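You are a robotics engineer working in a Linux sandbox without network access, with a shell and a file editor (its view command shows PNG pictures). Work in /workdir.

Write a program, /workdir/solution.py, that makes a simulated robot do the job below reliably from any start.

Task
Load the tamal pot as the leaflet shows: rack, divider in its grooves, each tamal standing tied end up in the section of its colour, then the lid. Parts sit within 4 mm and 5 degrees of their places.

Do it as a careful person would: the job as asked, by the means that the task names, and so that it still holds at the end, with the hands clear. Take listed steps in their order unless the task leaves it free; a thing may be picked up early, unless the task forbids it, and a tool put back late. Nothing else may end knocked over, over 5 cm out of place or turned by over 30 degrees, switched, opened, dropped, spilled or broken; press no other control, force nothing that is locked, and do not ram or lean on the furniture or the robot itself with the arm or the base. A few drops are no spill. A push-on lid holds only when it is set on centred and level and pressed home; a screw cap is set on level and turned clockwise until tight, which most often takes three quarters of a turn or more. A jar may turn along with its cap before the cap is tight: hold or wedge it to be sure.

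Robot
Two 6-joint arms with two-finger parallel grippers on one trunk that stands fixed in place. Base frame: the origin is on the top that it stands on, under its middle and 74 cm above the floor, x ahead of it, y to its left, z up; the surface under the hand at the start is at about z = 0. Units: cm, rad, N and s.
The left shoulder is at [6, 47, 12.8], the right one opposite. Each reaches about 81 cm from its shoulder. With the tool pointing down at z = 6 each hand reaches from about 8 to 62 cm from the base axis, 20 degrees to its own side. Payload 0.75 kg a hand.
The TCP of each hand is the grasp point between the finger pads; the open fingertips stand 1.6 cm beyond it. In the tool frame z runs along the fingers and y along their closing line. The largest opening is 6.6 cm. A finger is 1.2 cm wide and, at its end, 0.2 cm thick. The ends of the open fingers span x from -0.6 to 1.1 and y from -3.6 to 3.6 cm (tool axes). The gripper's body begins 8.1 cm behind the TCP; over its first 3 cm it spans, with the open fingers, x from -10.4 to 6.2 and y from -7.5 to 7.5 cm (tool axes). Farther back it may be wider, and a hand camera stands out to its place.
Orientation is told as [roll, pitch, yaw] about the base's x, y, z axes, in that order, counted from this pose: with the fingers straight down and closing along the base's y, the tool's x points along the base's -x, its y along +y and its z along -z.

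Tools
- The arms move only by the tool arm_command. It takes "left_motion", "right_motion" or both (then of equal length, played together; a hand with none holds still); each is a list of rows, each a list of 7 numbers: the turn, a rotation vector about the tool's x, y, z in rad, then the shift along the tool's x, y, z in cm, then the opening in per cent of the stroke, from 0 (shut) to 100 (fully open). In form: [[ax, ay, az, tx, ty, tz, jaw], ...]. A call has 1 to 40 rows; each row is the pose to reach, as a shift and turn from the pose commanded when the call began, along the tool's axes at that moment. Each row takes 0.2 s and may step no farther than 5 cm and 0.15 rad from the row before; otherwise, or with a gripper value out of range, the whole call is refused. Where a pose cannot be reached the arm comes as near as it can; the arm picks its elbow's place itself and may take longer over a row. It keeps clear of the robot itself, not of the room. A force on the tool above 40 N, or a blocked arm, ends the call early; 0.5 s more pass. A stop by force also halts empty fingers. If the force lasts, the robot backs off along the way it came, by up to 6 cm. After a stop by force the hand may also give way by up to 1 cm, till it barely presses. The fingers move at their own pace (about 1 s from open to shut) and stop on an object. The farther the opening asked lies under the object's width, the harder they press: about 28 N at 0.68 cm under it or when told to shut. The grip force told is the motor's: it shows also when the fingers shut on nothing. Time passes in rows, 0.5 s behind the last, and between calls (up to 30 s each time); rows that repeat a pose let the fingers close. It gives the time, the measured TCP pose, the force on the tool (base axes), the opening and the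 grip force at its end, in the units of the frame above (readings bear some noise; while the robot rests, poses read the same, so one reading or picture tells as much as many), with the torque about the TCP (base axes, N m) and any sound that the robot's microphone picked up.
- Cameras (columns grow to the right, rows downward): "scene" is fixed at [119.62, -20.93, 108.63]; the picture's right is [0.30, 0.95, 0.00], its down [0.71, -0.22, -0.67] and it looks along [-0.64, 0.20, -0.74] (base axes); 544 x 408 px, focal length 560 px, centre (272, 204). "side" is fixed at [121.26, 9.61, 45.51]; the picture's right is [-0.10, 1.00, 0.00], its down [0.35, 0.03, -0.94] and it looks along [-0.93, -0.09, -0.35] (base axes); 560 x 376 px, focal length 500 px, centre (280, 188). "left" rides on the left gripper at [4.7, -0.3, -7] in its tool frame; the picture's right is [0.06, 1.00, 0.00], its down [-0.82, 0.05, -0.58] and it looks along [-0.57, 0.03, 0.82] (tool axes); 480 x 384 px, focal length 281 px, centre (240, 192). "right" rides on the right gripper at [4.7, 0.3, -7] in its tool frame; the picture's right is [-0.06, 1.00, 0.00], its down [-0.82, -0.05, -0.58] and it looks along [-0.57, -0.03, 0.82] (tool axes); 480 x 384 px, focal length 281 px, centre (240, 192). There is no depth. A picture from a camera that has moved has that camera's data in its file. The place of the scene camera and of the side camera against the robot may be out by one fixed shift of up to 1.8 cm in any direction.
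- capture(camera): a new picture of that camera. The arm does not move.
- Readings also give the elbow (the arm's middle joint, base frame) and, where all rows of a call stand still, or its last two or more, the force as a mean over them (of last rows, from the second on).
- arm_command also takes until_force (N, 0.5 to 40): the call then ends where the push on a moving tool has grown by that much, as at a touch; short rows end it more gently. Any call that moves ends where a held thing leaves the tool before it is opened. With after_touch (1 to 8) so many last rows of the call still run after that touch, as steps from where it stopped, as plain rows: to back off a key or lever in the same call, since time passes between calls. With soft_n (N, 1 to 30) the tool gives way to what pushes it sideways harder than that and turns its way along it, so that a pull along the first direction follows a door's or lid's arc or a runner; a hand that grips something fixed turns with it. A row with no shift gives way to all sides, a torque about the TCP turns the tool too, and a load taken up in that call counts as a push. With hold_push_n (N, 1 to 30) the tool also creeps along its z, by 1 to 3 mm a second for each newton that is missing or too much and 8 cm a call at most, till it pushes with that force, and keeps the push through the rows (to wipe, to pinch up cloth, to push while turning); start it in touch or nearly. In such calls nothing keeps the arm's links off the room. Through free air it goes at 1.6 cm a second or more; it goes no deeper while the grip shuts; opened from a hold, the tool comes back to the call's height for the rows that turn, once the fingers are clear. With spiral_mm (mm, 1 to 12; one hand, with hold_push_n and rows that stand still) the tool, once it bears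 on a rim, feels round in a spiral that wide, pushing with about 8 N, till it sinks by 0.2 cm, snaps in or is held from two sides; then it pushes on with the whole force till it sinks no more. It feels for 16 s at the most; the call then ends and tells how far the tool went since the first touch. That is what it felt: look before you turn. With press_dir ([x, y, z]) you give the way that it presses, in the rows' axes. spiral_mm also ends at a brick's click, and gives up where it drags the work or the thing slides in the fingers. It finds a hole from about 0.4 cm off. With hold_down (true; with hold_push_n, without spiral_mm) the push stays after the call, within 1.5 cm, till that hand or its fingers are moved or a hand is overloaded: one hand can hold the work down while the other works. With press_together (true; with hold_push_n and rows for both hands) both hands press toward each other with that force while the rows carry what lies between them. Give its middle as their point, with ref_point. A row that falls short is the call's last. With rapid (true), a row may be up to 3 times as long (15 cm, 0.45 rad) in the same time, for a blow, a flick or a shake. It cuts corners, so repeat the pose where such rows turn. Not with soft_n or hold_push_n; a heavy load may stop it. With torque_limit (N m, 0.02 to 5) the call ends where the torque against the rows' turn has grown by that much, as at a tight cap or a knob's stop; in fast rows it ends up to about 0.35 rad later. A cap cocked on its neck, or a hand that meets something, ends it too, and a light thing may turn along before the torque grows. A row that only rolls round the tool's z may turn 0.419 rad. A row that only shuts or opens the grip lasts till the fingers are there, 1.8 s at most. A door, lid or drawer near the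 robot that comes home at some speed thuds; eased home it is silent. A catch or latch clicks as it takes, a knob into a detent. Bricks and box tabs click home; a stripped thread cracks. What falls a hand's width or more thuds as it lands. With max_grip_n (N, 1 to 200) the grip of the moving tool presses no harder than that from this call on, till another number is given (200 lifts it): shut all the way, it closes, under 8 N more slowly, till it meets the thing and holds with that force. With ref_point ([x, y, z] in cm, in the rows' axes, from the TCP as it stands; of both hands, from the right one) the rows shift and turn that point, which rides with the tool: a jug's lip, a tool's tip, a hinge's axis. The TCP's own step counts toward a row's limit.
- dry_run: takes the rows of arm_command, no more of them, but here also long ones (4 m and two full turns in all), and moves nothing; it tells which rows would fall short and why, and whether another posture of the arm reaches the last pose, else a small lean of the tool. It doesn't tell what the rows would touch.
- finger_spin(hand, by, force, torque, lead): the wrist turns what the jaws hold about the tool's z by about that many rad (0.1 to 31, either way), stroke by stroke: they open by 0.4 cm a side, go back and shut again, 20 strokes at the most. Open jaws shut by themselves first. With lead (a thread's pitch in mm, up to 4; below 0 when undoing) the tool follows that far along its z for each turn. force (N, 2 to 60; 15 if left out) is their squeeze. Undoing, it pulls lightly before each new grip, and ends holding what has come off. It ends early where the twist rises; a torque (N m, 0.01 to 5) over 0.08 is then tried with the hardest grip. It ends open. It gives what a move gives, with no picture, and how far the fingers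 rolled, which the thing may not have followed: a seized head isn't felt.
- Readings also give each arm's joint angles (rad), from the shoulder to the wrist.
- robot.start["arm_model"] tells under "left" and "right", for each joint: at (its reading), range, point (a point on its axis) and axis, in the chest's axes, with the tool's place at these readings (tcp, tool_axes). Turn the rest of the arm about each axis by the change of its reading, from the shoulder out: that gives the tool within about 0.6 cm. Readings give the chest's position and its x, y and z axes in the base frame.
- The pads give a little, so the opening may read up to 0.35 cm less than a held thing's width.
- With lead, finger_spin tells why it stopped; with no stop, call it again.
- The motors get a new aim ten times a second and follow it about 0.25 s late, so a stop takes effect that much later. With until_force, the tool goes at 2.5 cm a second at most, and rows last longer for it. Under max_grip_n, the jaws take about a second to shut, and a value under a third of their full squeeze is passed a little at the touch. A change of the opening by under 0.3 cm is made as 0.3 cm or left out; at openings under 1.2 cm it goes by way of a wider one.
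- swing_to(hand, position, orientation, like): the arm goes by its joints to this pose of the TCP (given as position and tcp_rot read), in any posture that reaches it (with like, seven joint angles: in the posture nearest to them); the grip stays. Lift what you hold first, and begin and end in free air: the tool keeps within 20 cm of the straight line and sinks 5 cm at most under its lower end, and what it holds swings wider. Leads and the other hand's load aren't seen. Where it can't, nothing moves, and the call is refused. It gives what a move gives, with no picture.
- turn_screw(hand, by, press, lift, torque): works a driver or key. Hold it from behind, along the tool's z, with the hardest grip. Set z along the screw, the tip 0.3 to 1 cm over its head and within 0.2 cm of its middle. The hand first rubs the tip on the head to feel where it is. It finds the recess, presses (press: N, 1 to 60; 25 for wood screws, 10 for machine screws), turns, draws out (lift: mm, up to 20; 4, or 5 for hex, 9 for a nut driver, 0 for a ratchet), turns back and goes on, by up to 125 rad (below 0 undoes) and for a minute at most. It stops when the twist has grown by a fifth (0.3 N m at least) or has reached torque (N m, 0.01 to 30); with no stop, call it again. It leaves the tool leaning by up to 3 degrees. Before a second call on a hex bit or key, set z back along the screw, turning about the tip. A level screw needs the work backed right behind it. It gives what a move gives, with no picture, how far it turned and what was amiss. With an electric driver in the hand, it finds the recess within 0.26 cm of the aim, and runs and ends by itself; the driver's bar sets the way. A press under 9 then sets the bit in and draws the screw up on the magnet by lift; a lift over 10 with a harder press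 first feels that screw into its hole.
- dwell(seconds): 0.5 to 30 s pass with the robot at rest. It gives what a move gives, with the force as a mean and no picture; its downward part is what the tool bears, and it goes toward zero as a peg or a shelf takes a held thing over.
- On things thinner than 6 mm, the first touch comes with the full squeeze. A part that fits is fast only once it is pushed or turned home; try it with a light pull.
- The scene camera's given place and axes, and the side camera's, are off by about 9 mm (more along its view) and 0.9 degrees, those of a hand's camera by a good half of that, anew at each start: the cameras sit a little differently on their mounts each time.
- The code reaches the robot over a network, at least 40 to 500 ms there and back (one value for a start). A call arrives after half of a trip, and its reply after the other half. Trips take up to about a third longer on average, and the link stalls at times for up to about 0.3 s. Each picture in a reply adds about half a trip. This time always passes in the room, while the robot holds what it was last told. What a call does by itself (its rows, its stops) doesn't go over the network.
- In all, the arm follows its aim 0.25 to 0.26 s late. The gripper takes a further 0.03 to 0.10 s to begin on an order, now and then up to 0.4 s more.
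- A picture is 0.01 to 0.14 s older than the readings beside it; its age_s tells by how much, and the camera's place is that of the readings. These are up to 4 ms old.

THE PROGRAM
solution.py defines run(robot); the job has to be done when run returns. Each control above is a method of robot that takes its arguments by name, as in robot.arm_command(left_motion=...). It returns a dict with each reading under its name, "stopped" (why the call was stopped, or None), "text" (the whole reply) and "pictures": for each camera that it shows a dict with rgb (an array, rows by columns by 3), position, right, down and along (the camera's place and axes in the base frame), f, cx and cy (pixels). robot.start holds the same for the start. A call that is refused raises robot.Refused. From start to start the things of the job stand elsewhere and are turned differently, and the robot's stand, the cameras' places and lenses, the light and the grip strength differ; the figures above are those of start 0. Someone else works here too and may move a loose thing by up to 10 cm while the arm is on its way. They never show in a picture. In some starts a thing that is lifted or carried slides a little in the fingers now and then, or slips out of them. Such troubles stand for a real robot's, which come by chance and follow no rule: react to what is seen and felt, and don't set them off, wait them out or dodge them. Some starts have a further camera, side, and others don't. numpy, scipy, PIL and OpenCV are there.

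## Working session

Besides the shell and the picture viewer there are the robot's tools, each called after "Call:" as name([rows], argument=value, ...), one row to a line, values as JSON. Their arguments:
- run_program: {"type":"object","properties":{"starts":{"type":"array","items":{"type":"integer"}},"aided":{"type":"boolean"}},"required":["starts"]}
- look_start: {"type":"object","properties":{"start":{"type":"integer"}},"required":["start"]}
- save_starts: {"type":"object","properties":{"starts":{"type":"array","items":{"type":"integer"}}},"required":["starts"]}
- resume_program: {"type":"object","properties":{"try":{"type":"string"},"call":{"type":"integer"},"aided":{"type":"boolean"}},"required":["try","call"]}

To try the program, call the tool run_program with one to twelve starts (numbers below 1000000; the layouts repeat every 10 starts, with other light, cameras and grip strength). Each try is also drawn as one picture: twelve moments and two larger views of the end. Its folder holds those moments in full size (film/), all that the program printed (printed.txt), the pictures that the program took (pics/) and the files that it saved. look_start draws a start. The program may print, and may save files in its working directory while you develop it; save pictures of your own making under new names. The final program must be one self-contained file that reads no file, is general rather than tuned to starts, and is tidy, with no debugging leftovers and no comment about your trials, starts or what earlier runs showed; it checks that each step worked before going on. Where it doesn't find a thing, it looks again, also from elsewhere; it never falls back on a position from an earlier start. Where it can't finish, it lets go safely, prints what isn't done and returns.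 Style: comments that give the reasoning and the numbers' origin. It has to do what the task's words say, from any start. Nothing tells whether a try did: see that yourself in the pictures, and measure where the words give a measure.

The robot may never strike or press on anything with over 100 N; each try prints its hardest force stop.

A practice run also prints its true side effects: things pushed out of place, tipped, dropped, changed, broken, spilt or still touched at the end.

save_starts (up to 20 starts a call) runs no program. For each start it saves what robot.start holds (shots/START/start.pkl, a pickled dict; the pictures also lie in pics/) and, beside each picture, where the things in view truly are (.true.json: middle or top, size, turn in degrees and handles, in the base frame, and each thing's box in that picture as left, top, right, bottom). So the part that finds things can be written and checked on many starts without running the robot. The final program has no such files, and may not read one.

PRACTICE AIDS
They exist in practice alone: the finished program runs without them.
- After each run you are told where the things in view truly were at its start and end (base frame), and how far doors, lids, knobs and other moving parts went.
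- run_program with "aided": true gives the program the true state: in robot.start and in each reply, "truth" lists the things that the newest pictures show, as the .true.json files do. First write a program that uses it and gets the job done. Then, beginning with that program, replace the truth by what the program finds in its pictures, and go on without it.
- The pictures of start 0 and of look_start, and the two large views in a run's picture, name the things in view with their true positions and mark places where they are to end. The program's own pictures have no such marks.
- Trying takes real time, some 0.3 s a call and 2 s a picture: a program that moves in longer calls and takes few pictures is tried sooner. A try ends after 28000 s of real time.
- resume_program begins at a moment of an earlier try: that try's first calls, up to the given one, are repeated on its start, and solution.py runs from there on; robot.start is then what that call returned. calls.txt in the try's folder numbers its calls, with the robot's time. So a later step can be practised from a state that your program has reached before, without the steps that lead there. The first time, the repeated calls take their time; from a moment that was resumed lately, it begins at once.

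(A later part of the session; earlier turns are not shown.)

```bash
cd /workdir && cat src/p3_shapes.py
```

```text
# ---------------------------------------------------------------- the things' shapes

# How a piece of outline shows. For the steps, "inside" is the side away from its outward vector.
# A husk has an edge and patches of its colour; for these two, the colour's number is added.
ANY, DARK, BRIGHT, REDDISH, GREENISH, LINE, HUSK_EDGE, DOT, HUSK = 0, 1, 2, 3, 4, 5, 6, 9, 10
COLOURS = ("green", "red", "pink")          # the leaflet's order; also anticlockwise round the pot


class Outline:
    """Points of a thing's outline with their tangent, outward vector, kind and the curve they belong to."""

    def __init__(self, curves):
        self.points, self.tangents, self.outward = (
            np.vstack([np.broadcast_to(c[k], c[0].shape) for c in curves]) for k in range(3))
        self.kind = np.concatenate([np.full(len(c[0]), c[3]) for c in curves])
        self.curve = np.concatenate([np.full(len(c[0]), i) for i, c in enumerate(curves)])

    def keep(self, mask):
        for name, value in vars(self).items():
            setattr(self, name, value[mask])
        return self


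def ring(radius, z, angles):
    a = np.radians(angles)
    return np.c_[radius * np.cos(a), radius * np.sin(a), np.full(len(a), z)]


def arc(radius, z, count, out, up, kind, start=0.0, end=360.0):
    """A level arc; its outward vector has the parts out (radial) and up."""
    angles = start + (end - start) * (np.arange(count) + 0.5) / count
    return ring(radius, z, angles), ring(1, 0, angles + 90), ring(out, up, angles), kind


def stroke(a, b, count, outward, kind):
    a, b = np.array(a, float), np.array(b, float)
    return a + (b - a) * (np.arange(count)[:, None] + 0.5) / count, b - a, np.array(outward, float), kind


def dots(points, kind=DOT):
    return np.array(points, float), np.array([1.0, 0, 0]), np.array([0, 1.0, 0]), kind


def flanks(eye, radius, low, high, count, kind):
    """The two sides of an upright cylinder, as seen from the eye."""
    half = np.degrees(np.arccos(min(1.0, radius / norm(eye[:2]))))
    sides = [heading(bearing(eye) + sign * half) for sign in (-1, 1)]
    return [stroke(radius * s + low * UP, radius * s + high * UP, count, s, kind) for s in sides]


def facing(eye, radius):
    """The span of bearings in which the outer side of an upright cylinder faces the eye."""
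    half = np.degrees(np.arccos(min(1.0, radius / norm(eye[:2]))))
    return bearing(eye) - half, bearing(eye) + half


class Thing:
    """A thing of known shape. Its origin is the middle of its foot.

    Its dimensions were measured once from hand-camera pictures; where it stands is never assumed.
    TUBES (radius, bottom, top), DISCS (radius, height) and PLATES (bearing, length, height) lie
    just inside its surface and tell what it hides from view. BULK (x, y, top, radius) lists
    upright cylinders that cover it, for the arms to avoid.
    """
    TUBES = DISCS = PLATES = BULK = ()
    SYMMETRY = 0.0          # the turn after which it looks the same; 0 for a round thing
    SPAN = 7.0              # how far out the marks lie that show its turn
    GIRTH = 6.0             # two things' middles stand at least the sum of this apart
    GROUND = BOARD
    ROUGH = 0.04            # how far its true outline strays from the one drawn here
    SCORE, SHARE = 0.3, 0.45    # the least that a true sighting reaches in the search and in the fit

    def __init__(self, name):
        self.name, self.frame = name, None
        self.origin = None      # the pose that it was last taken from
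        self.tries = 0          # at loading it; one that has failed isn't repeated quite alike

    @property
    def pose(self):
        return self.frame.pose

    def middle(self, pose):
        return pose(self.HEIGHT / 2 * UP)

    def sunk(self, pose):
        """The height in its own frame up to which its outline isn't to be counted on."""
        return -np.inf

    def cylinders(self, pose):
        """Upright cylinders in the room that cover it at that pose."""
        bulk = np.array(self.BULK)
        return np.c_[pose(bulk[:, :3]) + UP * bulk[:, 3:] * np.sin(np.radians(pose.tilt)), bulk[:, 3]]

    def first_hit(self, eye, rays):
        """At what multiple of each ray from the eye this thing is met; infinite where it is missed."""
        first = np.full(len(rays), np.inf)

        def meet(s, within):
            s = np.nan_to_num(s, nan=-1.0, posinf=-1.0, neginf=-1.0)
            np.minimum(first, s, out=first, where=(s > 0) & within(eye + s[:, None] * rays))

        with np.errstate(divide="ignore", invalid="ignore"):
            for radius, low, high in self.TUBES:
                a, b = np.sum(rays[:, :2] ** 2, axis=1), rays[:, :2] @ eye[:2]
                root = np.sqrt(b ** 2 - a * (eye[:2] @ eye[:2] - radius ** 2))
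                for s in ((-b - root) / a, (-b + root) / a):
                    meet(s, lambda at: (at[:, 2] > low) & (at[:, 2] < high))
            for radius, z in self.DISCS:
                meet((z - eye[2]) / rays[:, 2], lambda at: norm(at[:, :2]) < radius)
            for angle, length, high in self.PLATES:
                along, across = heading(angle), heading(angle + 90)
                meet(-(eye @ across) / (rays @ across),
                     lambda at: (at @ along > 0) & (at @ along < length) & (at[:, 2] > 0) & (at[:, 2] < high))
        return first

    def hides(self, eye, points):
        return (1 - self.first_hit(eye, points - eye)) * norm(points - eye) > 0.3


# A step on the way into the pot: the height of the part's foot in the pot's frame, its shift (cm) and
# tilt (degrees) away from the fingers, the radius of its circling, whether it is counted from the
# rack's post instead of the seat, and whether the cameras check it.
Stage = collections.namedtuple("Stage", "height shift tilt circle on_post watched", defaults=(0, 0, 0, False, True))


class Part(Thing):
    """A thing that goes into the pot, and how it is handled."""
    PINCH = HOLD_YAW = None     # the point between the pads, and the hand's heading, in its own frame
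    HOLD_TURNS = range(0, 360, 15)      # turns of that grip which are as good
    LEANS = (15, 25, 35, 45)    # of the hand, the best first
    GAPS = OPENING = None       # the fingers' least and greatest gap on it, and their gap on the way there and back
    FORCE = 200.0               # no limit
    WOBBLE = 0.17               # how far it may turn against the pads' faces from one look to the next
    HOVER, LIFT = 4.5, 2.5      # straight down onto it from above its top, and straight up with it
    STAGES = ()                 # the first is clear of all in the way, the last just above its seat
    ATTEMPTS = 10               # at going through them, before it is put back
    REST = None                 # its foot's height in the pot's frame when it is home
    HANG = 0.4                  # it has caught on something if it stays that far above a stage
    AIM, PLAY = 0.18, 0.22      # how near to its line it is brought before it sinks, and before the fingers open
    PAD = np.array([0.4, 0.0, 0.4])     # the point of the tool's frame that is brought to PINCH: the pads' middle

    def hold(self, turned, lean, pinch):
        R = tool_axes(self.HOLD_YAW, lean)
        return Pose(turn_z(turned)) @ Pose(R, pinch - R @ self.PAD)

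    def holds(self):
        """Tool poses in its frame, each with its cost."""
        for turned, (rank, lean) in itertools.product(self.HOLD_TURNS, enumerate(self.LEANS)):
            yield self.hold(turned, lean, self.PINCH), 0.1 * ((rank - self.tries) % len(self.LEANS))

    def hover(self, pose, hold):
        """The tool's pose drawn up from a hold, in the plane of its fingers, till their tips are above the part."""
        tool = pose @ hold
        way = UP - tool.R[:, 1] * tool.R[2, 1]
        least = self.HOVER + 4 * np.sin(np.radians(pose.tilt))     # the camera has to take in all of a lying part
        return tool.shifted(way / way[2] * max(least, self.cylinders(pose)[:, 2].max() + 2.4 - tool.t[2]))

    def opening(self, hold):
        return self.OPENING

    def seats(self, yaw, hold):
        """Its right poses in the pot's frame, for a part that now has that yaw there."""
        return [Pose(turn_z(yaw + by), self.REST * UP) for by in (0, -60, 60)]

    def is_home(self, pose):
        """The task allows 4 mm and 5 degrees; a little is left for the measuring error."""
        return norm(pose.t[:2]) < 0.34 and abs(pose.t[2] - self.REST) < 0.3 and pose.tilt < 3


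class Pot(Thing):
    """x points to the middle of the green band; the grooves lie midway between the bands."""
    SYMMETRY = 360.0
    HEIGHT, BEAD, BEAD_Z, FLOOR = 11.5, 8.93, 11.44, 0.4
    BAND_R, BAND_LOW, BAND_HIGH, BAND_HALF = 8.49, 9.05, 11.29, 45.1
    TUBES = ((8.65, 0.0, 11.5),)
    BULK = [(*p, 1.0) for p in ring(9.4, 11.6, np.arange(0, 360, 10))] + [(x, y, 10.5, 2) for x in (-2, 2) for y in (-10, 10)]

    def outline(self, eye):
        curves = [arc(self.BEAD, self.BEAD_Z, 60, 1, 0, ANY)]
        for k, colour in enumerate(COLOURS):
            kind = GREENISH if colour == "green" else REDDISH
            start, end = 120 * k - self.BAND_HALF, 120 * k + self.BAND_HALF
            curves += [arc(self.BAND_R, self.BAND_HIGH, 18, 0, 1, kind, start, end),
                       arc(self.BAND_R, self.BAND_LOW, 18, 0, -1, kind, start, end)]
            for angle, side in ((start, -90), (end, 90)):
                at = self.BAND_R * heading(angle)
                curves.append(stroke(at + (self.BAND_LOW + 0.3) * UP, at + (self.BAND_HIGH - 0.3) * UP, 4,
                                     heading(angle + side), kind))
        outline = Outline(curves)
        # A band shows only from well inside its wall's plane.
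        square_on = np.sum(unit(eye - outline.points) * -unit(outline.points * [1, 1, 0]), axis=1) > 0.15
        return outline.keep(square_on | (outline.curve == 0))


class Rack(Part):
    SYMMETRY = 60.0
    DECK, RADIUS, POST, HEIGHT = 2.64, 7.78, 0.4, 12.5
    HOLES = (2.17, 4.19, 6.21)      # rings of 6, 12 and 18
    TUBES, DISCS = ((0.38, 2.6, 12.4),), ((7.6, 2.55),)
    BULK = ((0, 0, DECK, RADIUS), (0, 0, HEIGHT, POST))
    PINCH, HOLD_YAW, GAPS, OPENING, WOBBLE = (0, 0, 11.0), 0, (0.5, 0.95), 3.2, 0.5
    STAGES, REST, PLAY = (Stage(12.8), Stage(6.5), Stage(1.4)), Pot.FLOOR, 0.13

    def outline(self, eye):
        holes = [ring(r, self.DECK, np.arange(0, 360, 60 / (k + 1))) for k, r in enumerate(self.HOLES)]
        return Outline([dots(np.vstack(holes)), arc(self.RADIUS, self.DECK, 30, 1, 0, ANY)]
                       + flanks(eye, self.POST, 6.0, self.HEIGHT - 0.5, 6, ANY))


class Divider(Part):
    """x runs along a vane."""
    SYMMETRY, GIRTH = 120.0, 2.0
    LENGTH, VANE, HUB, HEIGHT = 8.46, 7.4, 0.88, 9.2
    TUBES, PLATES = ((0.8, 0.0, 9.15),), tuple((a, 8.35, 7.3) for a in (0, 120, 240))
    BULK = [(0, 0, HEIGHT, HUB)] + [(*p, 0.6) for r in range(2, 9) for p in ring(r, 7.4, (0, 120, 240))]
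    # Flat pads on a vane fix its turn, which the round hub would not.
    PINCH, HOLD_YAW, HOLD_TURNS, LEANS = (2.3, 0, 6.7), 180, (0, 120, 240), (25, 30, 20, 35, 15)
    GAPS, OPENING = (0.04, 0.35), 2.2
    # The hub meets the post at 12.9, the vanes meet the rim at 11.5 and the grooves at 9.95, each with about
    # 1.2 mm of play, which is the arm's own scatter. It circles onto the post and into the grooves. At the
    # rim it dips the two far vanes in first, leans them on the wall, and so brings the near one in.
    STAGES = (Stage(13.8, -0.04, on_post=True), Stage(12.35, -0.04, circle=0.1, on_post=True),
              Stage(12.2, -0.25, 4, watched=False), Stage(11.25, -0.25, 4), Stage(11.25, 0.3, 4, watched=False),
              Stage(10.7, 0.15), Stage(9.0, circle=0.1), Stage(4.2))
    REST, AIM = Pot.FLOOR + Rack.DECK, 0.09

    def seats(self, yaw, hold):
        return [Pose(turn_z(groove), self.REST * UP) for groove in (60, 180, 300)]

    def is_home(self, pose):
        return super().is_home(pose) and abs(wrap(pose.yaw - 60, 120)) < 3

    def outline(self, eye):
        curves = [dots([self.HEIGHT * UP]), arc(self.HUB, self.HEIGHT, 10, 1, 0, BRIGHT)]
        curves += flanks(eye, self.HUB, self.VANE + 0.2, self.HEIGHT - 0.3, 3, ANY)
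        for angle in (0, 120, 240):
            way, across = heading(angle), heading(angle + 90)
            face = 0.1 * across * np.sign(eye @ across)
            tip = self.LENGTH * way
            curves += [stroke(1.2 * way + self.VANE * UP, tip + self.VANE * UP, 12, across, LINE),
                       stroke(tip + 0.3 * UP, tip + (self.VANE - 0.3) * UP, 8, way, ANY),
                       stroke(way + face, tip + face, 8, -UP, ANY)]
        return Outline(curves)


class Lid(Part):
    FLANGE, FLANGE_Z, FOOT, SHOULDER, SHOULDER_Z = 8.82, 1.17, 8.14, 7.61, 4.08
    KNOB, KNOB_LOW, HEIGHT = 1.48, 6.12, 7.42
    TUBES = ((8.0, 0.1, 1.1), (7.8, 1.2, 2.5), (7.5, 2.5, 4.0), (1.2, 6.2, 7.3))
    DISCS = ((8.7, 1.1), (7.5, 3.95), (4.0, 5.0), (1.2, 7.3))
    BULK = ((0, 0, SHOULDER_Z + 0.4, FLANGE), (0, 0, 5.4, 5.5), (0, 0, HEIGHT, KNOB))
    # A flat hand reaches far with the upper arm held high; it has to hover low to keep the knob in view.
    PINCH, HOLD_YAW, LEANS, HOVER = (0, 0, 6.8), 0, (50, 55, 45, 60, 35, 25), 3.0
    GAPS, OPENING = (2.55, 3.4), 5.0
    STAGES, REST = (Stage(14.8), Stage(12.2)), 10.53

    def outline(self, eye):
        near = facing(eye, self.KNOB)
        return Outline([arc(self.FLANGE, self.FLANGE_Z, 48, 1, 0, ANY),
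                        arc(self.FOOT, self.FLANGE_Z, 48, 1, 0, ANY),
                        arc(self.SHOULDER, self.SHOULDER_Z, 48, 1, 0, ANY),
                        arc(self.KNOB, self.KNOB_LOW, 8, 1, -1, DARK, *near),
                        arc(self.KNOB, self.HEIGHT, 10, 1, 1, DARK, near[1], near[0] + 360)]
                       + flanks(eye, self.KNOB, self.KNOB_LOW + 0.2, self.HEIGHT - 0.2, 3, DARK))


class Tamal(Part):
    """x runs along the wider side. All sections are rounded boxes of the same proportions."""
    SYMMETRY, SPAN, GIRTH, ROUGH, SCORE, SHARE = 180.0, 0.5, 2.2, 0.09, 0.22, 0.38
    HEIGHT, FRILL, TIE, TIE_Z, SLIM = 10.1, 1.05, 0.85, 9.0, np.array([1.0, 0.85, 1.0])
    PROFILE = ((0.0, 1.5), (0.8, 1.66), (2.5, 1.7), (4.5, 1.65), (6.0, 1.6), (7.0, 1.48), (7.6, 1.34), (8.8, 0.87))
    POCKET = 2.0            # how deep it stands in the tray
    TUBES, DISCS = ((1.25, 0.3, 6.8), (0.7, 6.8, 10.0)), ((1.05, 10.1), (1.2, 6.6))
    BULK = [(0, 0, z, 1.7) for z in (1.5, 3.5, 5.5, 7.5)] + [(0, 0, 10.3, 1.35)]
    # The fingertips take its shoulder across the wider side, which leaves room for its neighbours in
    # a row. The force stays below the 7 N that dent food.
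    PINCH, PAD = (0, 0, 8.25), np.array([0.45, 0.0, 1.25])
    HOLD_YAW, HOLD_TURNS, LEANS = 90, (0, 180), (15, 20, 10, 25, 30, 0, 35)
    GAPS, OPENING, FORCE, HOVER, LIFT = (1.7, 3.8), 3.8, 6.5, 3.5, 11.5
    # Down in the pot, its neighbours and their mirror images confuse its outline, so it goes by feel there.
    STAGES, ATTEMPTS, REST, HANG = (Stage(14.6), Stage(4.3, watched=False)), 3, Divider.REST, 0.8
    # The leaflet's row of three, from the section's middle line; about 5 mm from each other and the vanes.
    SLOTS = ((4.62, -3.42), (3.9, 0.0), (4.62, 3.42))

    def __init__(self, colour):
        super().__init__(colour + " tamal")
        self.colour, self.number = colour, COLOURS.index(colour)
        self.section, self.slot = Pose(turn_z(120 * self.number)), None
        # The body's skin as a grid, by height and bearing, from PROFILE's heights and half widths.
        z = np.linspace(0, self.PROFILE[-1][0], 15)[:, None, None]
        section = ring(1, 0, np.arange(0, 360, 12))
        section *= self.SLIM * np.sum(np.abs(section) ** 2.6, axis=1, keepdims=True) ** (-1 / 2.6)
        self.skin = np.interp(z, *np.array(self.PROFILE).T) * section + z * UP
        self.normals = unit(np.cross(np.roll(self.skin, -1, 1) - np.roll(self.skin, 1, 1), np.gradient(self.skin, axis=0)))

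    def holds(self):
        yield from super().holds()
        # It is round enough to be taken at any turn, if need be.
        for turned, lean in itertools.product(range(0, 360, 30), (0, 15, 30, -15)):
            yield self.hold(turned, lean, self.PINCH), 6.0

    def rescue_holds(self):
        """Holds from all sides, with the fingertips well past its axis; its ends have to stay clear of the palm."""
        # Held off its centre of weight, at 4.5, a lying tamal swings, and from its shoulder it then slips.
        swing = 1.5 * np.sin(np.radians(self.pose.tilt)) ** 2
        for turned, lean, height in itertools.product(range(0, 360, 15), range(-165, 181, 15), (8.25, 6.5, 4.5, 2.0)):
            hold = self.hold(turned, lean, height * UP) @ Pose(t=0.45 * UP)
            if hold.inverse()([0 * UP, self.HEIGHT * UP])[:, 2].min() > -4.8:
                yield hold, min(2.0, abs(wrap(turned, 180)) / 15) + abs(height - 6) / 2 + swing * (height - 4.5) ** 2

    def opening(self, hold):
        """The body is wider than the shoulder."""
        return self.OPENING if hold(self.PAD)[2] > 7.5 else self.OPENING + 1.2

    def seats(self, yaw, hold):
        """The fingers open across the row."""
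        return [self.section @ Pose(turn_z(by - bearing(hold.R[:, 1])), (*self.slot, self.REST)) for by in (0, 180)]

    def is_home(self, pose):
        miss = self.section.inverse()(pose.t) - (*self.slot, self.REST)
        return norm(miss[:2]) < 0.7 and abs(miss[2]) < 0.7 and pose.tilt < 6

    def in_section(self, pose):
        """Whether it stands on the rack between its own two vanes, if off its slot or leaning."""
        return abs(bearing(self.section.inverse()(pose.t))) < 60 and abs(pose.t[2] - self.REST) < 0.7 and pose.tilt < 20

    def outline(self, eye):
        skin, normals, edge = self.skin, self.normals, HUSK_EDGE + self.number
        square = np.sum(normals * (eye - skin), axis=-1)
        # The flanks lie where the skin turns away from the eye: going round it, or, seen end on, along it.
        curves = []
        for axis, sign in ((1, 1), (1, -1), (0, np.sign(eye[2]))):
            next_skin, next_normals, next_square = (np.roll(a, -1, axis) for a in (skin, normals, square))
            crossing = (sign * square < 0) & (sign * next_square >= 0)
            crossing[-1] &= bool(axis)
            part = (square[crossing] / (square - next_square)[crossing])[:, None]
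            points = skin[crossing] + part * (next_skin - skin)[crossing]
            outward = normals[crossing] + part * (next_normals - normals)[crossing]
            curves.append((points, np.cross(outward, eye - points), outward, edge))
        rim, near = square[0] * np.sign(eye[2]) > 0.3 * norm(eye), bearing(eye)
        curves.append((skin[0, rim], np.cross(normals[0, rim], UP), normals[0, rim] - UP, edge))
        for points, *rest in (arc(self.FRILL, self.HEIGHT, 12, 1, 1, edge),
                              arc(self.TIE, self.TIE_Z, 10, 0, 1, edge, near - 55, near + 55),
                              arc(self.TIE, self.TIE_Z + 0.27, 8, 0, -1, edge, near - 50, near + 50)):
            curves.append((points * self.SLIM, *rest))
        shown = square[2:-2, ::3] > 0.3 * square[2:-2].max(axis=1, keepdims=True).clip(0)
        curves.append(dots(skin[2:-2, ::3][shown][::2], HUSK + self.number))
        outline = Outline(curves)
        # The frill's edge doesn't show against the tamal's own husk.
        lost = (outline.curve == 4) & self.hides(eye, outline.points + 12 * unit(outline.points - eye))
        return outline.keep(~lost)

    def sunk(self, pose):
        """The tray may hide its foot, unless it has fallen over or is in a hand or in the pot."""
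        return self.POCKET if pose.tilt < 45 and not (self.frame and self.frame.parent) else super().sunk(pose)


class Leaflet(Thing):
    """An A3 sheet that leans back from its lower edge; x points out of its face. It is only to be avoided."""
    SYMMETRY, SPAN, GIRTH, GROUND, ROUGH = 360.0, 21.0, 0.0, 0.0, 0.6
    TOP = np.array([-13.5, 0.0, 26.5])
    # Its drawings are dark ovals: place across and up the sheet, half width, half height.
    DRAWINGS = ([(y, 22.0, 2.5, 3.0) for y in (-15, -5, 5, 15)] + [(y, 13.2, 2.5, 3.0) for y in (-15, -5, 5)]
                + [(-10, 5.0, 3.1, 3.8), (10, 4.7, 3.4, 3.4)])
    BULK = [(-13.5 * k / 5, y, 26.5 * k / 5, 2.0) for k in range(1, 6) for y in range(-21, 22, 3)]
    berth = 1.0     # it stands that much higher where a corner rests on the board

    def cylinders(self, pose):
        return super().cylinders(pose) + [0, 0, self.berth, 0]

    def outline(self, eye):
        sheet = np.array([[0, 1, 0], unit(self.TOP), [0, 0, 0]])
        left, right = -self.SPAN * sheet[0], self.SPAN * sheet[0]
        curves = [stroke(left + self.TOP, right + self.TOP, 12, self.TOP, BRIGHT)]
        curves += [stroke(end, end + self.TOP, 8, end, BRIGHT) for end in (left, right)]
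        points, tangents, outward, _ = arc(1, 0, 6, 1, 0, DARK)
        for across, up, width, height in self.DRAWINGS:
            curves.append(((points * [width, height, 0] + [across, up, 0]) @ sheet, tangents @ sheet, outward @ sheet, DARK))
        outline = Outline(curves)
        return outline.keep(np.full(len(outline.points), unit(eye) @ np.cross(sheet[0], sheet[1]) > 0.35))


class Fingers(Thing):
    """The fingers' outline in the tool's frame: the hand camera's yardstick for its own seat."""
    # Corners of the finger at +y, with y from its gripping face: the tip's two ends, then points up
    # the edge on the camera's side and up the far edge.
    TIP_NEAR, TIP_FAR, EDGE_NEAR, EDGE_FAR = (0.96, 0.0, 1.5), (-0.02, 0.0, 1.5), (1.61, 1.55, -1.5), (-1.62, 0.44, -2.9)
    TIP_THICK = 0.17

    def __init__(self, hand):
        super().__init__("fingers")
        self.frame = hand

    def corners(self, points, side):
        return (np.array(points, float) + [0, self.frame.gap / 2, 0]) * [1, side, 1]

    def outline(self, eye):
        curves = []
        for side in (-1, 1):
            near, far, up_near, up_far = self.corners([self.TIP_NEAR, self.TIP_FAR, self.EDGE_NEAR, self.EDGE_FAR], side)
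            curves += [stroke(near + [0, side * self.TIP_THICK, 0], up_near, 14, (1, 0, 1), DARK),
                       stroke(near, far, 5, (0, -side, 0), DARK), stroke(far, up_far, 14, (0, -side, 0), DARK)]
        return Outline(curves)

    def solids(self):
        """Convex pieces that cover what the camera sees of the fingers."""
        blade = [self.TIP_NEAR, self.TIP_FAR, (0.96, 0.2, 1.5), (2.1, 2.7, -3.6), (2.1, 0.5, -3.6),
                 (-3.6, 0.9, -8.0), (-3.6, 6.0, -8.0), (0.0, 6.0, -6.0)]
        knuckle = [(x, y, z) for x, z in ((2.75, -3.3), (3.1, -4.6), (0.0, -7.5)) for y in (0.55, 4.0)]
        return [self.corners(piece, side) for piece in (blade, knuckle) for side in (-1, 1)]
```

```bash
cd /workdir && cat src/p5_arm.py src/p7_scout.py
```

```text
# ---------------------------------------------------------------- the arms

def eased(count):
    """Steps from just above 0 to 1 that start and stop gently."""
    return (1 - np.cos(np.pi * np.arange(1, count + 1) / count)) / 2


class Arm:
    """Leads a hand to true poses, making up for its joints' friction and droop."""
    FRICTION = np.array([4.8, 10.0, 7.0, 2.5, 3.0, 4.0]) / 1000    # rad by which a moving joint trails its aim
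    DROOP = np.array([0, 0.33, 0.3, 0.2, 0.2, 0]) / 1000           # rad per cm of lever
    STROKE, ROW = 6.6, 0.2
    # Balls (x, y, z, radius) in the tool's frame that cover a finger, with y from its gripping face,
    # and the rest of the hand: rail, camera, bracket and motors.
    FINGER = np.array([(0.45, 0.0, 1.1, 0.5), (0.35, 0.1, 0.2, 0.8), (0.3, 0.45, -1.2, 1.15), (0.3, 1.3, -3.4, 1.9),
                       (0, 2.4, -6.0, 2.8)])
    PALM = np.array([(0, -5.5, -9.8, 2.3), (0, 0, -10.0, 3.0), (0, 5.5, -9.8, 2.3), (4.6, 0, -8.3, 1.8),
                     (-7.6, 0, -10.3, 3.0), (-4.0, 0, -12.0, 3.0), (0, 0, -14.5, 3.6)])
    HAND_BALLS = 2 * len(FINGER) + len(PALM)

    def __init__(self, robot, belief, side):
        self.robot, self.side = robot, side
        self.hand = Hand(belief, robot.start, side)
        self.chain, self.fingers = self.hand.chain, Fingers(self.hand)
        self.opening, self.bias = self.hand.gap, np.zeros(6)
        self.aim = None                     # the commanded pose
        self.load = self.load_gap = None    # the part that the fingers closed on, and their gap then
        self.shunned = []                   # postures that it didn't get to, though its hand was empty

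    @property
    def pose(self):
        return self.hand.pose

    @property
    def holding(self):
        return bool(self.load) and self.hand.gap > self.load_gap / 2

    def balls(self, q, gap):
        """Balls that cover the whole arm at these motor angles, the hand's first."""
        tool, joints, axes = self.chain.forward(q + self.hand.errors(q))
        finger = self.FINGER + [0, gap / 2, 0, 0]
        hand = np.vstack([finger, finger * [1, -1, 1, 1], self.PALM])
        shoulder, elbow, wrist = joints[[1, 2, 4]]
        # The upper arm's bar ends 6 cm behind the elbow; nothing may reach across the hollow under it either.
        bend = shoulder + turn(-0.2 * axes[1]) @ (elbow - shoulder)
        links = [np.c_[np.linspace(a, b, 8), np.full(8, radius)]
                 for a, b, radius in ((shoulder, bend, 3.0), (shoulder, elbow, 0.0), (elbow, wrist, 3.4))]
        return np.vstack([np.c_[tool(hand[:, :3]), hand[:, 3]], *links])

    def slack(self, pose):
        """How far the arm is from full stretch."""
        return self.chain.length - norm(pose(self.chain.wrist) - self.chain.shoulder)

    def reach(self, pose):
        """Motor angles for a pose, with the elbow up and the wrist bent down; or None."""
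        if self.slack(pose) < 0.5:
            return None
        waist = -bearing(pose(self.chain.wrist) - self.chain.shoulder)
        roll = np.clip(wrap(waist + bearing(pose.R[:, 1]) - 90), -165, 165)
        return self.hand.angles_for(pose, np.radians([waist, 0, 80, 0, 85, roll]))

    def fix_aim(self):
        """Rows count from the commanded pose, which no reading tells; a short swing up or inward sets it."""
        here = self.chain.forward(self.hand.q)[0]
        inward = unit((self.chain.shoulder - here.t) * [1, 1, 0])
        for up, pull in ((1.5, 0), (1, 2), (0, 2), (1, -2), (0, 0), (-1, 1)):
            aim = here.shifted(up * UP + pull * inward)
            if self.slack(aim) < min(1.0, self.slack(here)):
                continue
            try:
                self.hand.read(self.robot.swing_to(
                    hand=self.side, position=aim.t.tolist(), like=np.insert(self.hand.q, 2, 0.0).tolist(),
                    orientation=Rotation.from_matrix(aim.R @ FINGERS_DOWN).as_euler("xyz").tolist()))
            except self.robot.Refused:
                continue
            self.aim = aim
            return
        self.aim = here

    def send(self, poses, **options):
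        steps = [self.aim.inverse() @ pose for pose in poses]
        rows = [np.r_[turn_vector(step.R), step.t, min(100.0, 100 * self.opening / self.STROKE)].tolist() for step in steps]
        try:
            reply = self.robot.arm_command(**{self.side + "_motion": rows}, **options)
        except self.robot.Refused as refusal:
            trouble = f"refused: {refusal}"
        else:
            self.hand.read(reply)
            self.reply = reply  #D
            self.aim = poses[-1]
            short = "out of reach" in reply["text"] or norm(self.aim.t - tool_reading(reply, self.side).t) > 5
            trouble = reply["stopped"] or short and "left short of its aim"
        if trouble:
            self.fix_aim()
            raise Failed(f"the {self.side} arm was {trouble.split(';')[0]}")

    def play(self, aims, **options):
        """Send joint aims as rows, of which a call takes 40."""
        poses = [self.chain.forward(q)[0] for q in aims]
        for first in range(0, len(poses), 40):
            self.send(poses[first:first + 40], **options)

    def route(self, start, q, goal, speed=18.0):
        """Motor angles, a row apart, along a straight line on which the hand turns about the upright; or None."""
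        swing = wrap(bearing(goal.R[:, 1]) - bearing(start.R[:, 1]))
        for yaw in (swing, swing - 360 * np.sign(swing)) if abs(swing) > 20 else (swing,):
            end = Pose(turn_z(-yaw) @ goal.R, goal.t)
            # A row may turn 0.15 rad; easing in and out makes the fastest row 1.6 times the mean.
            turning = np.hypot(np.radians(yaw), norm(turn_vector(start.R.T @ end.R)))
            count = int(np.ceil(1.6 * max(norm(goal.t - start.t) / (speed * self.ROW), turning / 0.115, 0.1)))
            angles = [q]
            for part in eased(count):
                pose = start.toward(end, part)
                next_q = self.hand.angles_for(Pose(turn_z(yaw * part) @ pose.R, pose.t), angles[-1])
                if next_q is None or np.abs(next_q - angles[-1]).max() > 0.45:
                    break
                angles.append(next_q)
            else:
                return np.array(angles[1:])
        return None

    def swing(self, q, goal):
        """Motor angles, a row apart, that take each joint straight to its goal; or None."""
        end = self.reach(goal)
        if end is None:
            return None
        count = int(np.ceil(np.abs(end - q) @ [1.6, 1.6, 1.2, 1, 1, 1] / 0.085)) + 1
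        return q + (end - q) * eased(count)[:, None]

    def drive(self, angles, learn=True, **options):
        """Run through motor angles. Each aim leads its joint by the friction, and lets off at the end."""
        q = self.hand.q
        lead, aims = np.zeros(6), []
        for target in angles:
            lead = np.clip(lead + 6 * (target - q), -self.FRICTION, self.FRICTION)
            rest = target + self.bias - self.DROOP * self.hand.levers(target)
            aims.append(rest + lead)
            q = target
        try:
            self.play(aims + [aims[-1]] * 2 + [rest], **options)
        except Failed:
            if not self.load:
                self.shunned.append(q)
            raise
        if learn:
            # A joint that was pushed shows where its friction band lies; the arm's tremor allows only half a step.
            pushed = np.abs(lead) > 0.6 * self.FRICTION
            self.bias += np.clip(q - self.hand.q, -0.02, 0.02) * np.where(pushed, 0.5, 0.2)

    def move(self, *goals, speed=18.0, **options):
        start, q, legs = self.pose, self.hand.q, []
        for goal in goals:
            legs.append(self.route(start, q, goal, speed))
            if legs[-1] is None:
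                raise Failed(f"the {self.side} arm can't reach {goal.t.round(1)}")
            start, q = goal, legs[-1][-1]
        self.drive(np.vstack(legs), **options)

    def settle(self, goal, point=(0, 0, 0), within=0.1, tries=8):
        """Correct until a point of the tool's frame is that near its place, seen from above."""
        for _ in range(tries):
            miss = goal(point) - self.pose(point)
            askew = np.degrees(norm(turn_vector(goal.R @ self.pose.R.T)))
            if norm(miss[:2]) < within and abs(miss[2]) < 2.5 * within and askew < 0.5:
                return True
            self.move(goal, speed=5.0)
        return False

    def grip(self, opening, force=200.0):
        self.opening = opening
        self.send([self.aim] * 3, max_grip_n=force)
        return self.hand.gap

    def look(self):
        data = self.robot.capture(camera=self.side)["pictures"][self.side]
        self.hand.follow(camera_reading(data) @ self.hand.mount.inverse(), self.hand.q)
        return Picture(data, self.hand.camera, self.fingers)


# ---------------------------------------------------------------- looking

class Scout:
    """Keeps the belief true to the room, and moves the empty hands to look where it has to."""
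    WORK_AREA = (np.array([35.0, 0.0, 0.0]), 45.0)      # middle and radius of all that either arm reaches
    VIEWS = ((0, 0), (0, 50), (-25, 0), (0, -50))       # lean and heading; at a lean of -25 the camera looks straight down

    def __init__(self, robot):
        self.robot, self.belief, self.things = robot, Belief(), []
        self.arms = [Arm(robot, self.belief, side) for side in ("left", "right")]
        self.sight, self.planner = Sight(self.belief, self.things, self.arms), Planner(self.things, self.arms)
        self.cameras = {name: Camera(self.belief, camera_reading(data), spread_of(1.5, 0.8, 0.8))
                        for name, data in robot.start["pictures"].items() if name in ("scene", "side")}
        self.pot, self.leaflet = Pot("pot"), Leaflet("leaflet")
        self.rack, self.divider, self.lid = Rack("rack"), Divider("divider"), Lid("lid")
        self.large = (self.pot, self.rack, self.divider, self.lid, self.leaflet)
        self.tamales = [Tamal(colour) for colour in COLOURS for _ in range(3)]
        self.tuned = set()      # arms whose camera's seat and joints' errors are known
        self.sure = set()       # things that a hand's camera has found, and that have been left alone since

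    def other(self, arm):
        return self.arms[arm is self.arms[0]]

    def nearest_arm(self, place):
        return min(self.arms, key=lambda arm: norm(place - arm.chain.shoulder))

    def in_pot(self, part):
        return self.pot.pose.inverse() @ part.pose

    def over_pot(self, place):
        return self.pot in self.things and norm((place - self.pot.pose.t)[:2]) < Pot.BEAD + 0.5

    def put(self, thing, pose, spread, parent=None):
        """Believe that a thing has this pose in the room; from now on it moves with the parent."""
        local = parent.pose.inverse() @ pose if parent else pose
        if thing.frame is None:
            thing.frame = Frame(self.belief, local, spread, parent)
        thing.frame.seat(local, spread, parent)
        if thing not in self.things:
            self.things.append(thing)

    def lose(self, thing):
        """No longer count on a thing's pose, which is kept only as a place to begin the search."""
        self.put(thing, thing.pose, spread_of(1, 1, 1))
        self.things.remove(thing)
        self.sure.discard(thing)

    # ------------------------------------------------------------ in one picture

    def doubt(self, picture, thing):
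        """How far (cm) and by what turn (degrees) a thing may lie from where the picture should show it."""
        pose, twists = thing.frame.locate()
        twists = twists - picture.camera.locate()[1]
        shifts = twists[3:] + np.cross(twists[:3].T, pose(6 * UP)).T
        P = self.belief.P
        return np.sqrt(np.linalg.eigvalsh(shifts @ P @ shifts.T)[-1]), np.degrees(np.sqrt(twists[2] @ P @ twists[2]))

    def accept(self, picture, thing, pose):
        """Fit a thing near a pose. Gives the share of its outline that matches, or 0 if the belief rejects it."""
        before = self.belief.x.copy(), self.belief.P.copy()
        share, surprise = self.sight.fit(picture, thing, pose)
        note(thing.name, 'sh%.2f su%.1f' % (share, surprise), '' if share > thing.SHARE and surprise < 7 else 'REJ')  #D
        if share > thing.SHARE and surprise < 7:
            if thing is self.pot:
                self.sight.sample_wood(picture, thing)
            return share
        self.belief.x, self.belief.P = before
        return 0

    def see(self, picture, thing):
        """Refine a thing's pose, as accept does. Gives 0 if the picture doesn't show it where it is believed to be."""
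        shift, swing = self.doubt(picture, thing)
        # A hand that isn't calibrated yet sees things askew and at another height.
        rough = shift > 1.2
        reach, swing = 0.2 + 3 * shift, min(8, 3 * swing, thing.SYMMETRY)
        matches = [self.sight.search(picture, thing, thing.pose.shifted(rise * UP), reach, swing)
                   for rise in ((-3, -1.5, 0, 1.5, 3) if rough else (0,))]
        if rough:
            matches = [self.sight.climb([picture], thing, pose, 2) for _, pose in matches]
        score, pose = max(matches, key=lambda match: match[0])
        note('|see d%.2f sc%.2f' % (shift, score), '' if score > thing.SCORE else thing.name + ' NO')  #D
        return score > thing.SCORE and self.accept(picture, thing, pose)

    def discover(self, picture, thing, centre, reach, least=0.0):
        """Look for a standing thing anywhere within reach of a place; the match has to score that much at least."""
        yaw = thing.pose.yaw if thing.frame else 0.0
        for score, pose in self.sight.scan(picture, thing, centre, reach, yaw):
            note('|disc', thing.name, 'sc%.2f' % score, pose.t[:2])  #D
            # From afar, chance matches reach 0.5 and true ones 0.6 or more.
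            if score < max(least, thing.SCORE + 0.1 if picture.fingers else 0.55):
                break
            before = thing.frame and (thing.pose, thing.frame.parent, thing in self.things)
            self.put(thing, pose, spread_of([4, 4, 0.03], 0.1, 10 if thing.SYMMETRY else 0.1))
            if self.accept(picture, thing, pose):
                return True
            if before:
                self.put(thing, before[0], spread_of([0.5, 0.5, 0.1], 0.5, 2), before[1])
            if not (before and before[2]):
                self.things.remove(thing)
        return False

    def match_load(self, arm, pictures, pose, coarse=1):
        """The best match of the load if it has slid from that pose, and swung about the closing line: (score, pose)."""
        part, tool, step = arm.load, arm.pose, 0.1 * coarse
        closing, steps = tool.R[:, 1], np.arange(-14, 15)
        shifts = grid(np.arange(-1.2, 1.21, step), np.arange(-2.4, 0.81, step)) @ [np.cross(closing, UP), UP]
        poses = [pose.swung(closing * angle, tool(part.PAD)) for angle in np.radians(steps * coarse ** 2)]
        return self.sight.best(pictures, part, poses, shifts, coarse, 0.06 * (norm(shifts) + 0.15 * np.abs(steps)[:, None]))

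    def see_load(self, arm, pictures):
        """Find how the load lies in the fingers."""
        part, tool = arm.load, arm.pose
        score, pose = self.match_load(arm, pictures, part.pose)
        if part.origin.tilt > 20:
            # Taken up lying, it may have swung right round to hang by its weight.
            match = self.match_load(arm, pictures, self.match_load(arm, pictures, part.pose, 3)[1])
            note('|swing sc%.2f tilt %.0f' % (match[0], match[1].tilt))  #D
            if match[0] > max(score + 0.1, part.SCORE):
                score, pose = match
                self.put(part, pose, spread_of(0.2, 2, 2), arm.hand)
        change = tool.inverse() @ pose @ part.frame.local.inverse()
        moved = norm(change(part.PAD) - part.PAD) + 0.15 * change.tilt
        note('|load sc%.2f ang%.0f' % (score, change.tilt), change(part.PAD) - part.PAD)  #D
        if score < part.SCORE:
            return False
        slide, swing = 0.06 + moved / 2, 0.6 + 3 * moved
        part.frame.loosen(np.r_[slide, 0.02, slide, np.radians([part.WOBBLE, swing, part.WOBBLE])])
        guess, seen = tool.inverse() @ pose, False
        for picture in pictures:
            seen = self.accept(picture, part, part.pose if seen else arm.pose @ guess) or seen
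        return seen

    def calibrate(self, arm, pictures):
        """Find the camera's seat from where it shows the fingers, as accept does."""
        # They stay in place while the background changes, so they stand out in the brightest of several pictures.
        brightest = np.max([picture.data["rgb"] for picture in pictures], axis=0)
        picture = Picture(dict(pictures[0].data, rgb=brightest), arm.hand.camera, arm.fingers)
        across, along = np.arange(-1.4, 1.41, 0.1), np.arange(-3, 3.01, 0.15)       # four spreads each way
        shifts = grid(across, across, along) @ picture.camera.pose.R.T
        scores = self.sight.scores(picture, arm.fingers, arm.pose, shifts, 2)
        return self.accept(picture, arm.fingers, arm.pose.shifted(shifts[scores.argmax()]))

    # ------------------------------------------------------------ from several places

    def travel(self, arm, goal):
        arm.drive(self.planner.way(arm, goal, 12.0 if arm.load else 20.0))

    def make_way(self, arm, place):
        if norm((arm.pose.t - place)[:2]) < 20:
            self.travel(arm, self.planner.parking(arm, place))

    def fixed_picture(self, name):
        return Picture(self.robot.capture(camera=name)["pictures"][name], self.cameras[name])

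    def view(self, arm, target, distance=26.0, lean=0, aside=0, keep_off=None):
        """Bring a hand's camera to bear on a point, and take a picture."""
        arm.opening = arm.STROKE
        self.travel(arm, self.planner.viewpoint(arm, target, distance, lean, aside, keep_off))
        return arm.look()

    def views(self, place):
        """Pictures of a place from several sides, as far as they can be had."""
        arm = self.nearest_arm(place)
        target = self.pot.pose(9 * UP) if self.over_pot(place) else place * [1, 1, 0] + (BOARD + 4) * UP
        with contextlib.suppress(Failed):
            self.make_way(self.other(arm), place)
        for lean, aside in self.VIEWS:
            with contextlib.suppress(Failed):
                yield self.view(arm, target, 26, lean, aside)

    def leads(self, thing, matches):
        """Places to look for a thing: where it has been, where its like has shown, then all over."""
        if thing.frame:
            yield thing.middle(thing.pose)
        if thing.origin:
            yield from (thing.origin.t, self.pot.pose.t)
        if matches:
            yield thing.middle(matches[0].pose)
        for name in self.cameras:
            for _, pose in self.sight.scan(self.fixed_picture(name), thing, *self.WORK_AREA)[:2]:
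                yield pose.t
        yield from grid((8, 30, 52), (-22, 0, 22), [BOARD])

    def adopt(self, part, match):
        """Believe in the match of a part that may have fallen."""
        _, pose, pictures = match
        if isinstance(part, Tamal) and pose.tilt < 8:
            # It can't rest at so small a tilt. Of its turn, only a quarter turn shows.
            upright = [Pose(turn_z((part.origin or part.pose).yaw + by), pose(6 * UP) - 6 * UP) for by in (0, 90)]
            pose = max(upright, key=lambda pose: self.sight.climb(pictures, part, pose, 1)[0])
        self.put(part, pose, spread_of(0.25, 2, 5), self.pot.frame if self.over_pot(part.middle(pose)) else None)
        self.sure.add(part)

    def find(self, thing):
        """Make sure of a thing's pose with a hand's camera."""
        may_have_fallen = isinstance(thing, Part) and thing.frame
        # One picture doesn't tell whether a tamal stands in the tray, on it or beside the board.
        needs_hunt = may_have_fallen and isinstance(thing, Tamal)
        if needs_hunt:
            self.lose(thing)
        matches = []
        for count, place in enumerate(self.leads(thing, matches)):
            stills = []
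            for picture in self.views(place):
                share = thing in self.things and self.see(picture, thing)
                # A fair match may lie at a wrong turn: the rack's outer holes repeat every 20 degrees.
                if not needs_hunt and (share > 0.8 or self.discover(picture, thing, place, 15) or share):
                    self.sure.add(thing)
                    return
                # Things that are known nearby tell just where the camera was.
                for near in sorted(self.sure, key=lambda near: norm(near.pose.t - place))[:3]:
                    self.see(picture, near)
                stills.append(picture.still())
            if may_have_fallen and len(stills) > 1:
                match = self.sight.hunt(stills, thing, place, 16)
                note('|hunt', thing.name, 'sc%.2f' % match.score, match.pose.t, 'axis', match.pose.R[:, 2])  #D
                if match.score > thing.SCORE + 0.05:
                    matches.append(match)
                    matches.sort(key=lambda match: -match.score)
            # Chance matches reach 0.45, so a lesser one has to remain the best after the likely places.
            if matches and matches[0].score > (0.5 if count < 3 else 0.4):
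                break
        if not matches:
            raise Missing(f"the {thing.name} is nowhere to be seen")
        self.adopt(thing, matches[0])

    def glance(self):
        """Keep track from afar of the large things outside the pot, since someone may move them."""
        picture = self.fixed_picture("scene")
        for thing in self.large:
            if thing not in self.things and not thing.origin:
                self.discover(picture, thing, *self.WORK_AREA)
            elif thing in self.things and not thing.frame.parent:
                score = self.sight.search(picture, thing, thing.pose, 1.0)[0]
                note('|glance', thing.name, '%.2f' % score)  #D
                if score < 0.5 and self.discover(picture, thing, thing.pose.t, 12, score + 0.15):
                    self.sure.discard(thing)

    # ------------------------------------------------------------ getting to know the place

    def begin(self):
        """Find the large things roughly, from afar."""
        pictures = [Picture(self.robot.start["pictures"][name], camera) for name, camera in self.cameras.items()]
        for thing in self.large:
            any(self.discover(picture, thing, *self.WORK_AREA) for picture in pictures)
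        for arm in self.arms:
            arm.fix_aim()

    def tune(self, arm):
        """Calibrate an arm on its fingers, and on the pot from three sides.

        A false match in one picture shows as a poor one in the others.
        """
        for least, turned in ((0.72, 0), (0.65, 20), (0.55, -20)):
            shots = [(self.view(arm, self.pot.pose.t + 9 * UP, distance, lean, aside + turned), arm.hand.q)
                     for distance, lean, aside in ((24, 0, 0), (30, 20, 35), (32, 30, -10))]
            before = self.belief.x.copy(), self.belief.P.copy()
            # A match on the edge of one of the fingers' facets falls short of 0.8.
            shares = [self.calibrate(arm, [picture for picture, _ in shots]) - 0.08]
            for picture, q in shots:
                arm.hand.take_posture(q)
                shares.append(self.see(picture, self.pot))
            if min(shares) > least:
                self.tuned.add(arm)
                return
            note('|RETUNE')  #D
            self.belief.x, self.belief.P = before
        self.lose(self.pot)
        raise Failed(f"the {arm.side} hand's camera doesn't show the pot and its fingers as it should")

    def survey(self):
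        """Calibrate each arm, and count the tamales."""
        if self.pot not in self.things:
            self.find(self.pot)
        for arm in sorted(set(self.arms) - self.tuned, key=lambda arm: norm(self.pot.pose.t - arm.pose.t)):
            self.tune(arm)
        self.sure.add(self.pot)
        self.square_tamales(self.count_tamales())

    def count_tamales(self):
        """Find each tamal and see it again from another side, which a false match doesn't bear. Gives the last picture."""
        proven = set()
        for count, aside in enumerate((-25, 25, 0, -50, 50) * 2):
            missing = [tamal for tamal in self.tamales if tamal not in self.things]
            if missing == self.tamales or missing and count > 2:
                self.find(max(missing, key=lambda tamal: tamal.colour == "red"))    # red is the surest from afar
            known = [tamal for tamal in self.tamales if tamal in self.things]
            centre = np.mean([tamal.pose.t for tamal in known], axis=0)
            picture = self.view(self.nearest_arm(centre), centre + 5 * UP, aside=aside)
            proven.update(tamal for tamal in known if self.see(picture, tamal))
            if proven.issuperset(self.tamales):
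                return picture
            for tamal in set(known) - proven:
                self.lose(tamal)
            for tamal in self.tamales:
                if tamal not in proven:
                    self.discover(picture, tamal, centre, 15)
        raise Failed("not all tamales can be made out")

    def square_tamales(self, picture):
        """Take the tamales' turn from the tray's rows; their nearly round outlines only tell the wider side."""
        steps = np.array([a.pose.t - b.pose.t for a, b in itertools.combinations(self.tamales, 2)])
        steps = steps[norm(steps) < 1.25 * np.sort(norm(steps))[5]]
        row = np.degrees(np.angle(np.sum((steps[:, 0] + 1j * steps[:, 1]) ** 4))) / 4
        yaw = max((row, row + 90), key=lambda yaw: sum(
            self.sight.search(picture, tamal, Pose(turn_z(yaw), tamal.pose.t), 0.2)[0] for tamal in self.tamales))
        note('|yaw', yaw)  #D
        for tamal in self.tamales:
            tamal.frame.reorient(turn_z(yaw), spread_of(0, 0.3, 1.5))
            tamal.frame.loosen(spread_of([0.25, 0.25, 0], 0, 0))
            # The tray is part of the board; its pockets lie 6.5 cm apart.
            self.planner.fixtures.append((*tamal.pose.t[:2], BOARD + Tamal.POCKET, 4.7))
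        self.sure.update(self.tamales)
```

```bash
cd /workdir && ls -lt tmp | head -20 && cat dev/thaw.py dev/freeze.py dev/faults.py dev/note.py dev/wrap.py && ls runs
```

```text
total 230296
-rw-r--r-- 1 agent agent  1836854 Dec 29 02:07 m.png
-rw-r--r-- 1 agent agent      909 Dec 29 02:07 x1.py
-rw-r--r-- 1 agent agent   204111 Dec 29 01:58 st_041_start145_233.py
-rw-r--r-- 1 agent agent      470 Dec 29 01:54 pics.py
-rw-r--r-- 1 agent agent   116453 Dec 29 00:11 final_v39.py
-rw-r--r-- 1 agent agent      851 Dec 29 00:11 unused.py
drwxr-xr-x 2 agent agent     4096 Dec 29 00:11 src_v39
-rw-r--r-- 1 agent agent      117 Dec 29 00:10 rr.py
-rw-r--r-- 1 agent agent      803 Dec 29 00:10 e4.py
-rw-r--r-- 1 agent agent      948 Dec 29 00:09 su.py
-rw-r--r-- 1 agent agent    15309 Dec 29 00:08 rp.txt
-rw-r--r-- 1 agent agent     3090 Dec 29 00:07 e3.py
-rw-r--r-- 1 agent agent    16444 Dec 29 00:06 rp2.txt
-rw-r--r-- 1 agent agent  1158958 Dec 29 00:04 m1.png
-rw-r--r-- 1 agent agent     1132 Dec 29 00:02 shares.py
-rw-r--r-- 1 agent agent      896 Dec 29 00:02 o1.txt
-rw-r--r-- 1 agent agent      336 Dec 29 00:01 o2.txt
-rw-r--r-- 1 agent agent     1818 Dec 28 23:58 lidocc.py
-rw-r--r-- 1 agent agent     2319 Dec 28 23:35 e2.py

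# ---- development only: go on from a frozen state
def thaw(robot):
    import pickle,io,base64,zlib
    class U(pickle.Unpickler):
        def persistent_load(s,k): return robot if k=='ROBOT' else globals()[k]
    job=U(io.BytesIO(zlib.decompress(base64.b64decode(_STATE)))).load()
    if 'upgrade' in globals(): upgrade(job)
    return job
def run(robot):
    job=thaw(robot)
    if 'experiment' in globals(): return experiment(job)
    try: job.work()
    except Missing as missing: print(f"Giving up: {missing}.")
    job.finish()
"""freeze.py RUN CALL: replays a logged try and writes tmp/st_RUN_CALL.py, a snippet that restores the job's state"""
import sys,pickle,io,base64,zlib
sys.path.insert(0,'/workdir/dev'); import state
name,n=sys.argv[1],int(sys.argv[2])
G,job,D=state.get(name,n)
assert len(G['ROBOT'].log)==n,len(G['ROBOT'].log)
for a in job.arms: a.__dict__.pop('reply',None)
class P(pickle.Pickler):
    def persistent_id(s,o):
        if o is G['ROBOT']: return 'ROBOT'
        if isinstance(o,type) and G.get(o.__name__) is o and o.__module__=='builtins': return o.__name__
b=io.BytesIO(); P(b).dump(job)
open(f'/workdir/tmp/st_{name}_{n}.py','w').write('\n_STATE=%r\n'%base64.b64encode(zlib.compress(b.getvalue())).decode())
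print('ok',len(b.getvalue()),[p.name for p in job.done])


# ---- development only: let go of a load on purpose, to exercise the recovery
_rng=None; _faults=[]
_travel=Scout.travel
P_NEAR,P_FAR,P_STEEL,MOST=0.3,0.0,0.1,2
def _faulty_travel(self,arm,goal):
    global _rng
    if _rng is None: _rng=np.random.default_rng(int(abs(sum(self.robot.start['left_position']))*1000+abs(sum(self.robot.start['pictures']['scene']['position']))*1000))
    part=arm.load
    if not part or len(_faults)>=MOST or part in _faults: return _travel(self,arm,goal)
    angles=self.planner.way(arm,goal,12.0); u=_rng.random(); k=None
    far=np.array([norm((arm.chain.forward(q)[0].t-arm.chain.forward(angles[0])[0].t)[:2]) for q in angles])
    if isinstance(part,Tamal):
        if u<P_NEAR: k=int(np.argmax(far>_rng.uniform(0.3,2.5)))
        elif u<P_NEAR+P_FAR: k=int(np.argmax(far>far.max()*_rng.uniform(0.3,0.99)))
    elif u<P_STEEL: k=int(len(angles)*_rng.uniform(0.1,0.45))
    if k is None: return arm.drive(angles)
    _faults.append(part)
    arm.drive(angles[:k+1])
    print('INJECT',part.name,part.pose.t.round(1))
    arm.opening=arm.hand.gap+1.3; arm.send([arm.aim]*4)
    arm.opening=0.0; arm.send([arm.aim]*4)
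    arm.fix_aim()
    raise Failed('injected slip')
Scout.travel=_faulty_travel

np.set_printoptions(precision=2,suppress=True,linewidth=200)
_seen=[-1]; _notes=[]; _print=print
def note(*a):
    n=len(ROBOT.log)
    if n!=_seen[0]: _notes.append('\n%d'%n); _seen[0]=n
    _notes.append(' '+' '.join(map(str,a)))
    if globals().get('ECHO'): _print(''.join(_notes),end=''); _notes.clear()
def print(*a,**k):
    note('\n!!',*a); _print(len(ROBOT.log),*a)


# ---- development wrapper: logs every call so that it can be replayed offline
import pickle as _pk, time as _tm, traceback as _tb
class _Logged:
    def __init__(s,robot): s._r=robot; s.start=robot.start; s.Refused=robot.Refused; s.log=[]
    def __getattr__(s,name):
        f=getattr(s._r,name)
        def call(**kw):
            try: r=f(**kw)
            except s.Refused as e:
                s.log.append((name,kw,'REFUSED '+str(e))); print('REFUSED',name,str(e)[:120]); raise
            s.log.append((name,kw,r))
            if r.get('stopped'): print('STOP',r['stopped'].split(';')[0])
            return r
        return call
_run=run
def run(robot):
    global ROBOT
    ROBOT=L=_Logged(robot); t=_tm.process_time()
    try: _run(L)
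    except Exception: print(_tb.format_exc())
    finally:
        print('calls',len(L.log),'cpu %.0f'%(_tm.process_time()-t))
        open('notes.txt','w').write(''.join(_notes)+'\n')
        _pk.dump(dict(start=dict(robot.start),log=[(n,k,r if isinstance(r,str) else dict(r)) for n,k,r in L.log]),open('log.pkl','wb'))
038_start102
038_start116
038_start133
038_start137
038_start2
038_start3
039_start46
039_start47
039_start48
039_start49
039_start50
039_start51
040_start52
040_start53
040_start54
040_start55
040_start56
040_start57
041_start140
041_start141
041_start144
041_start145
041_start56
041_start57
042_start145
043_start145
```

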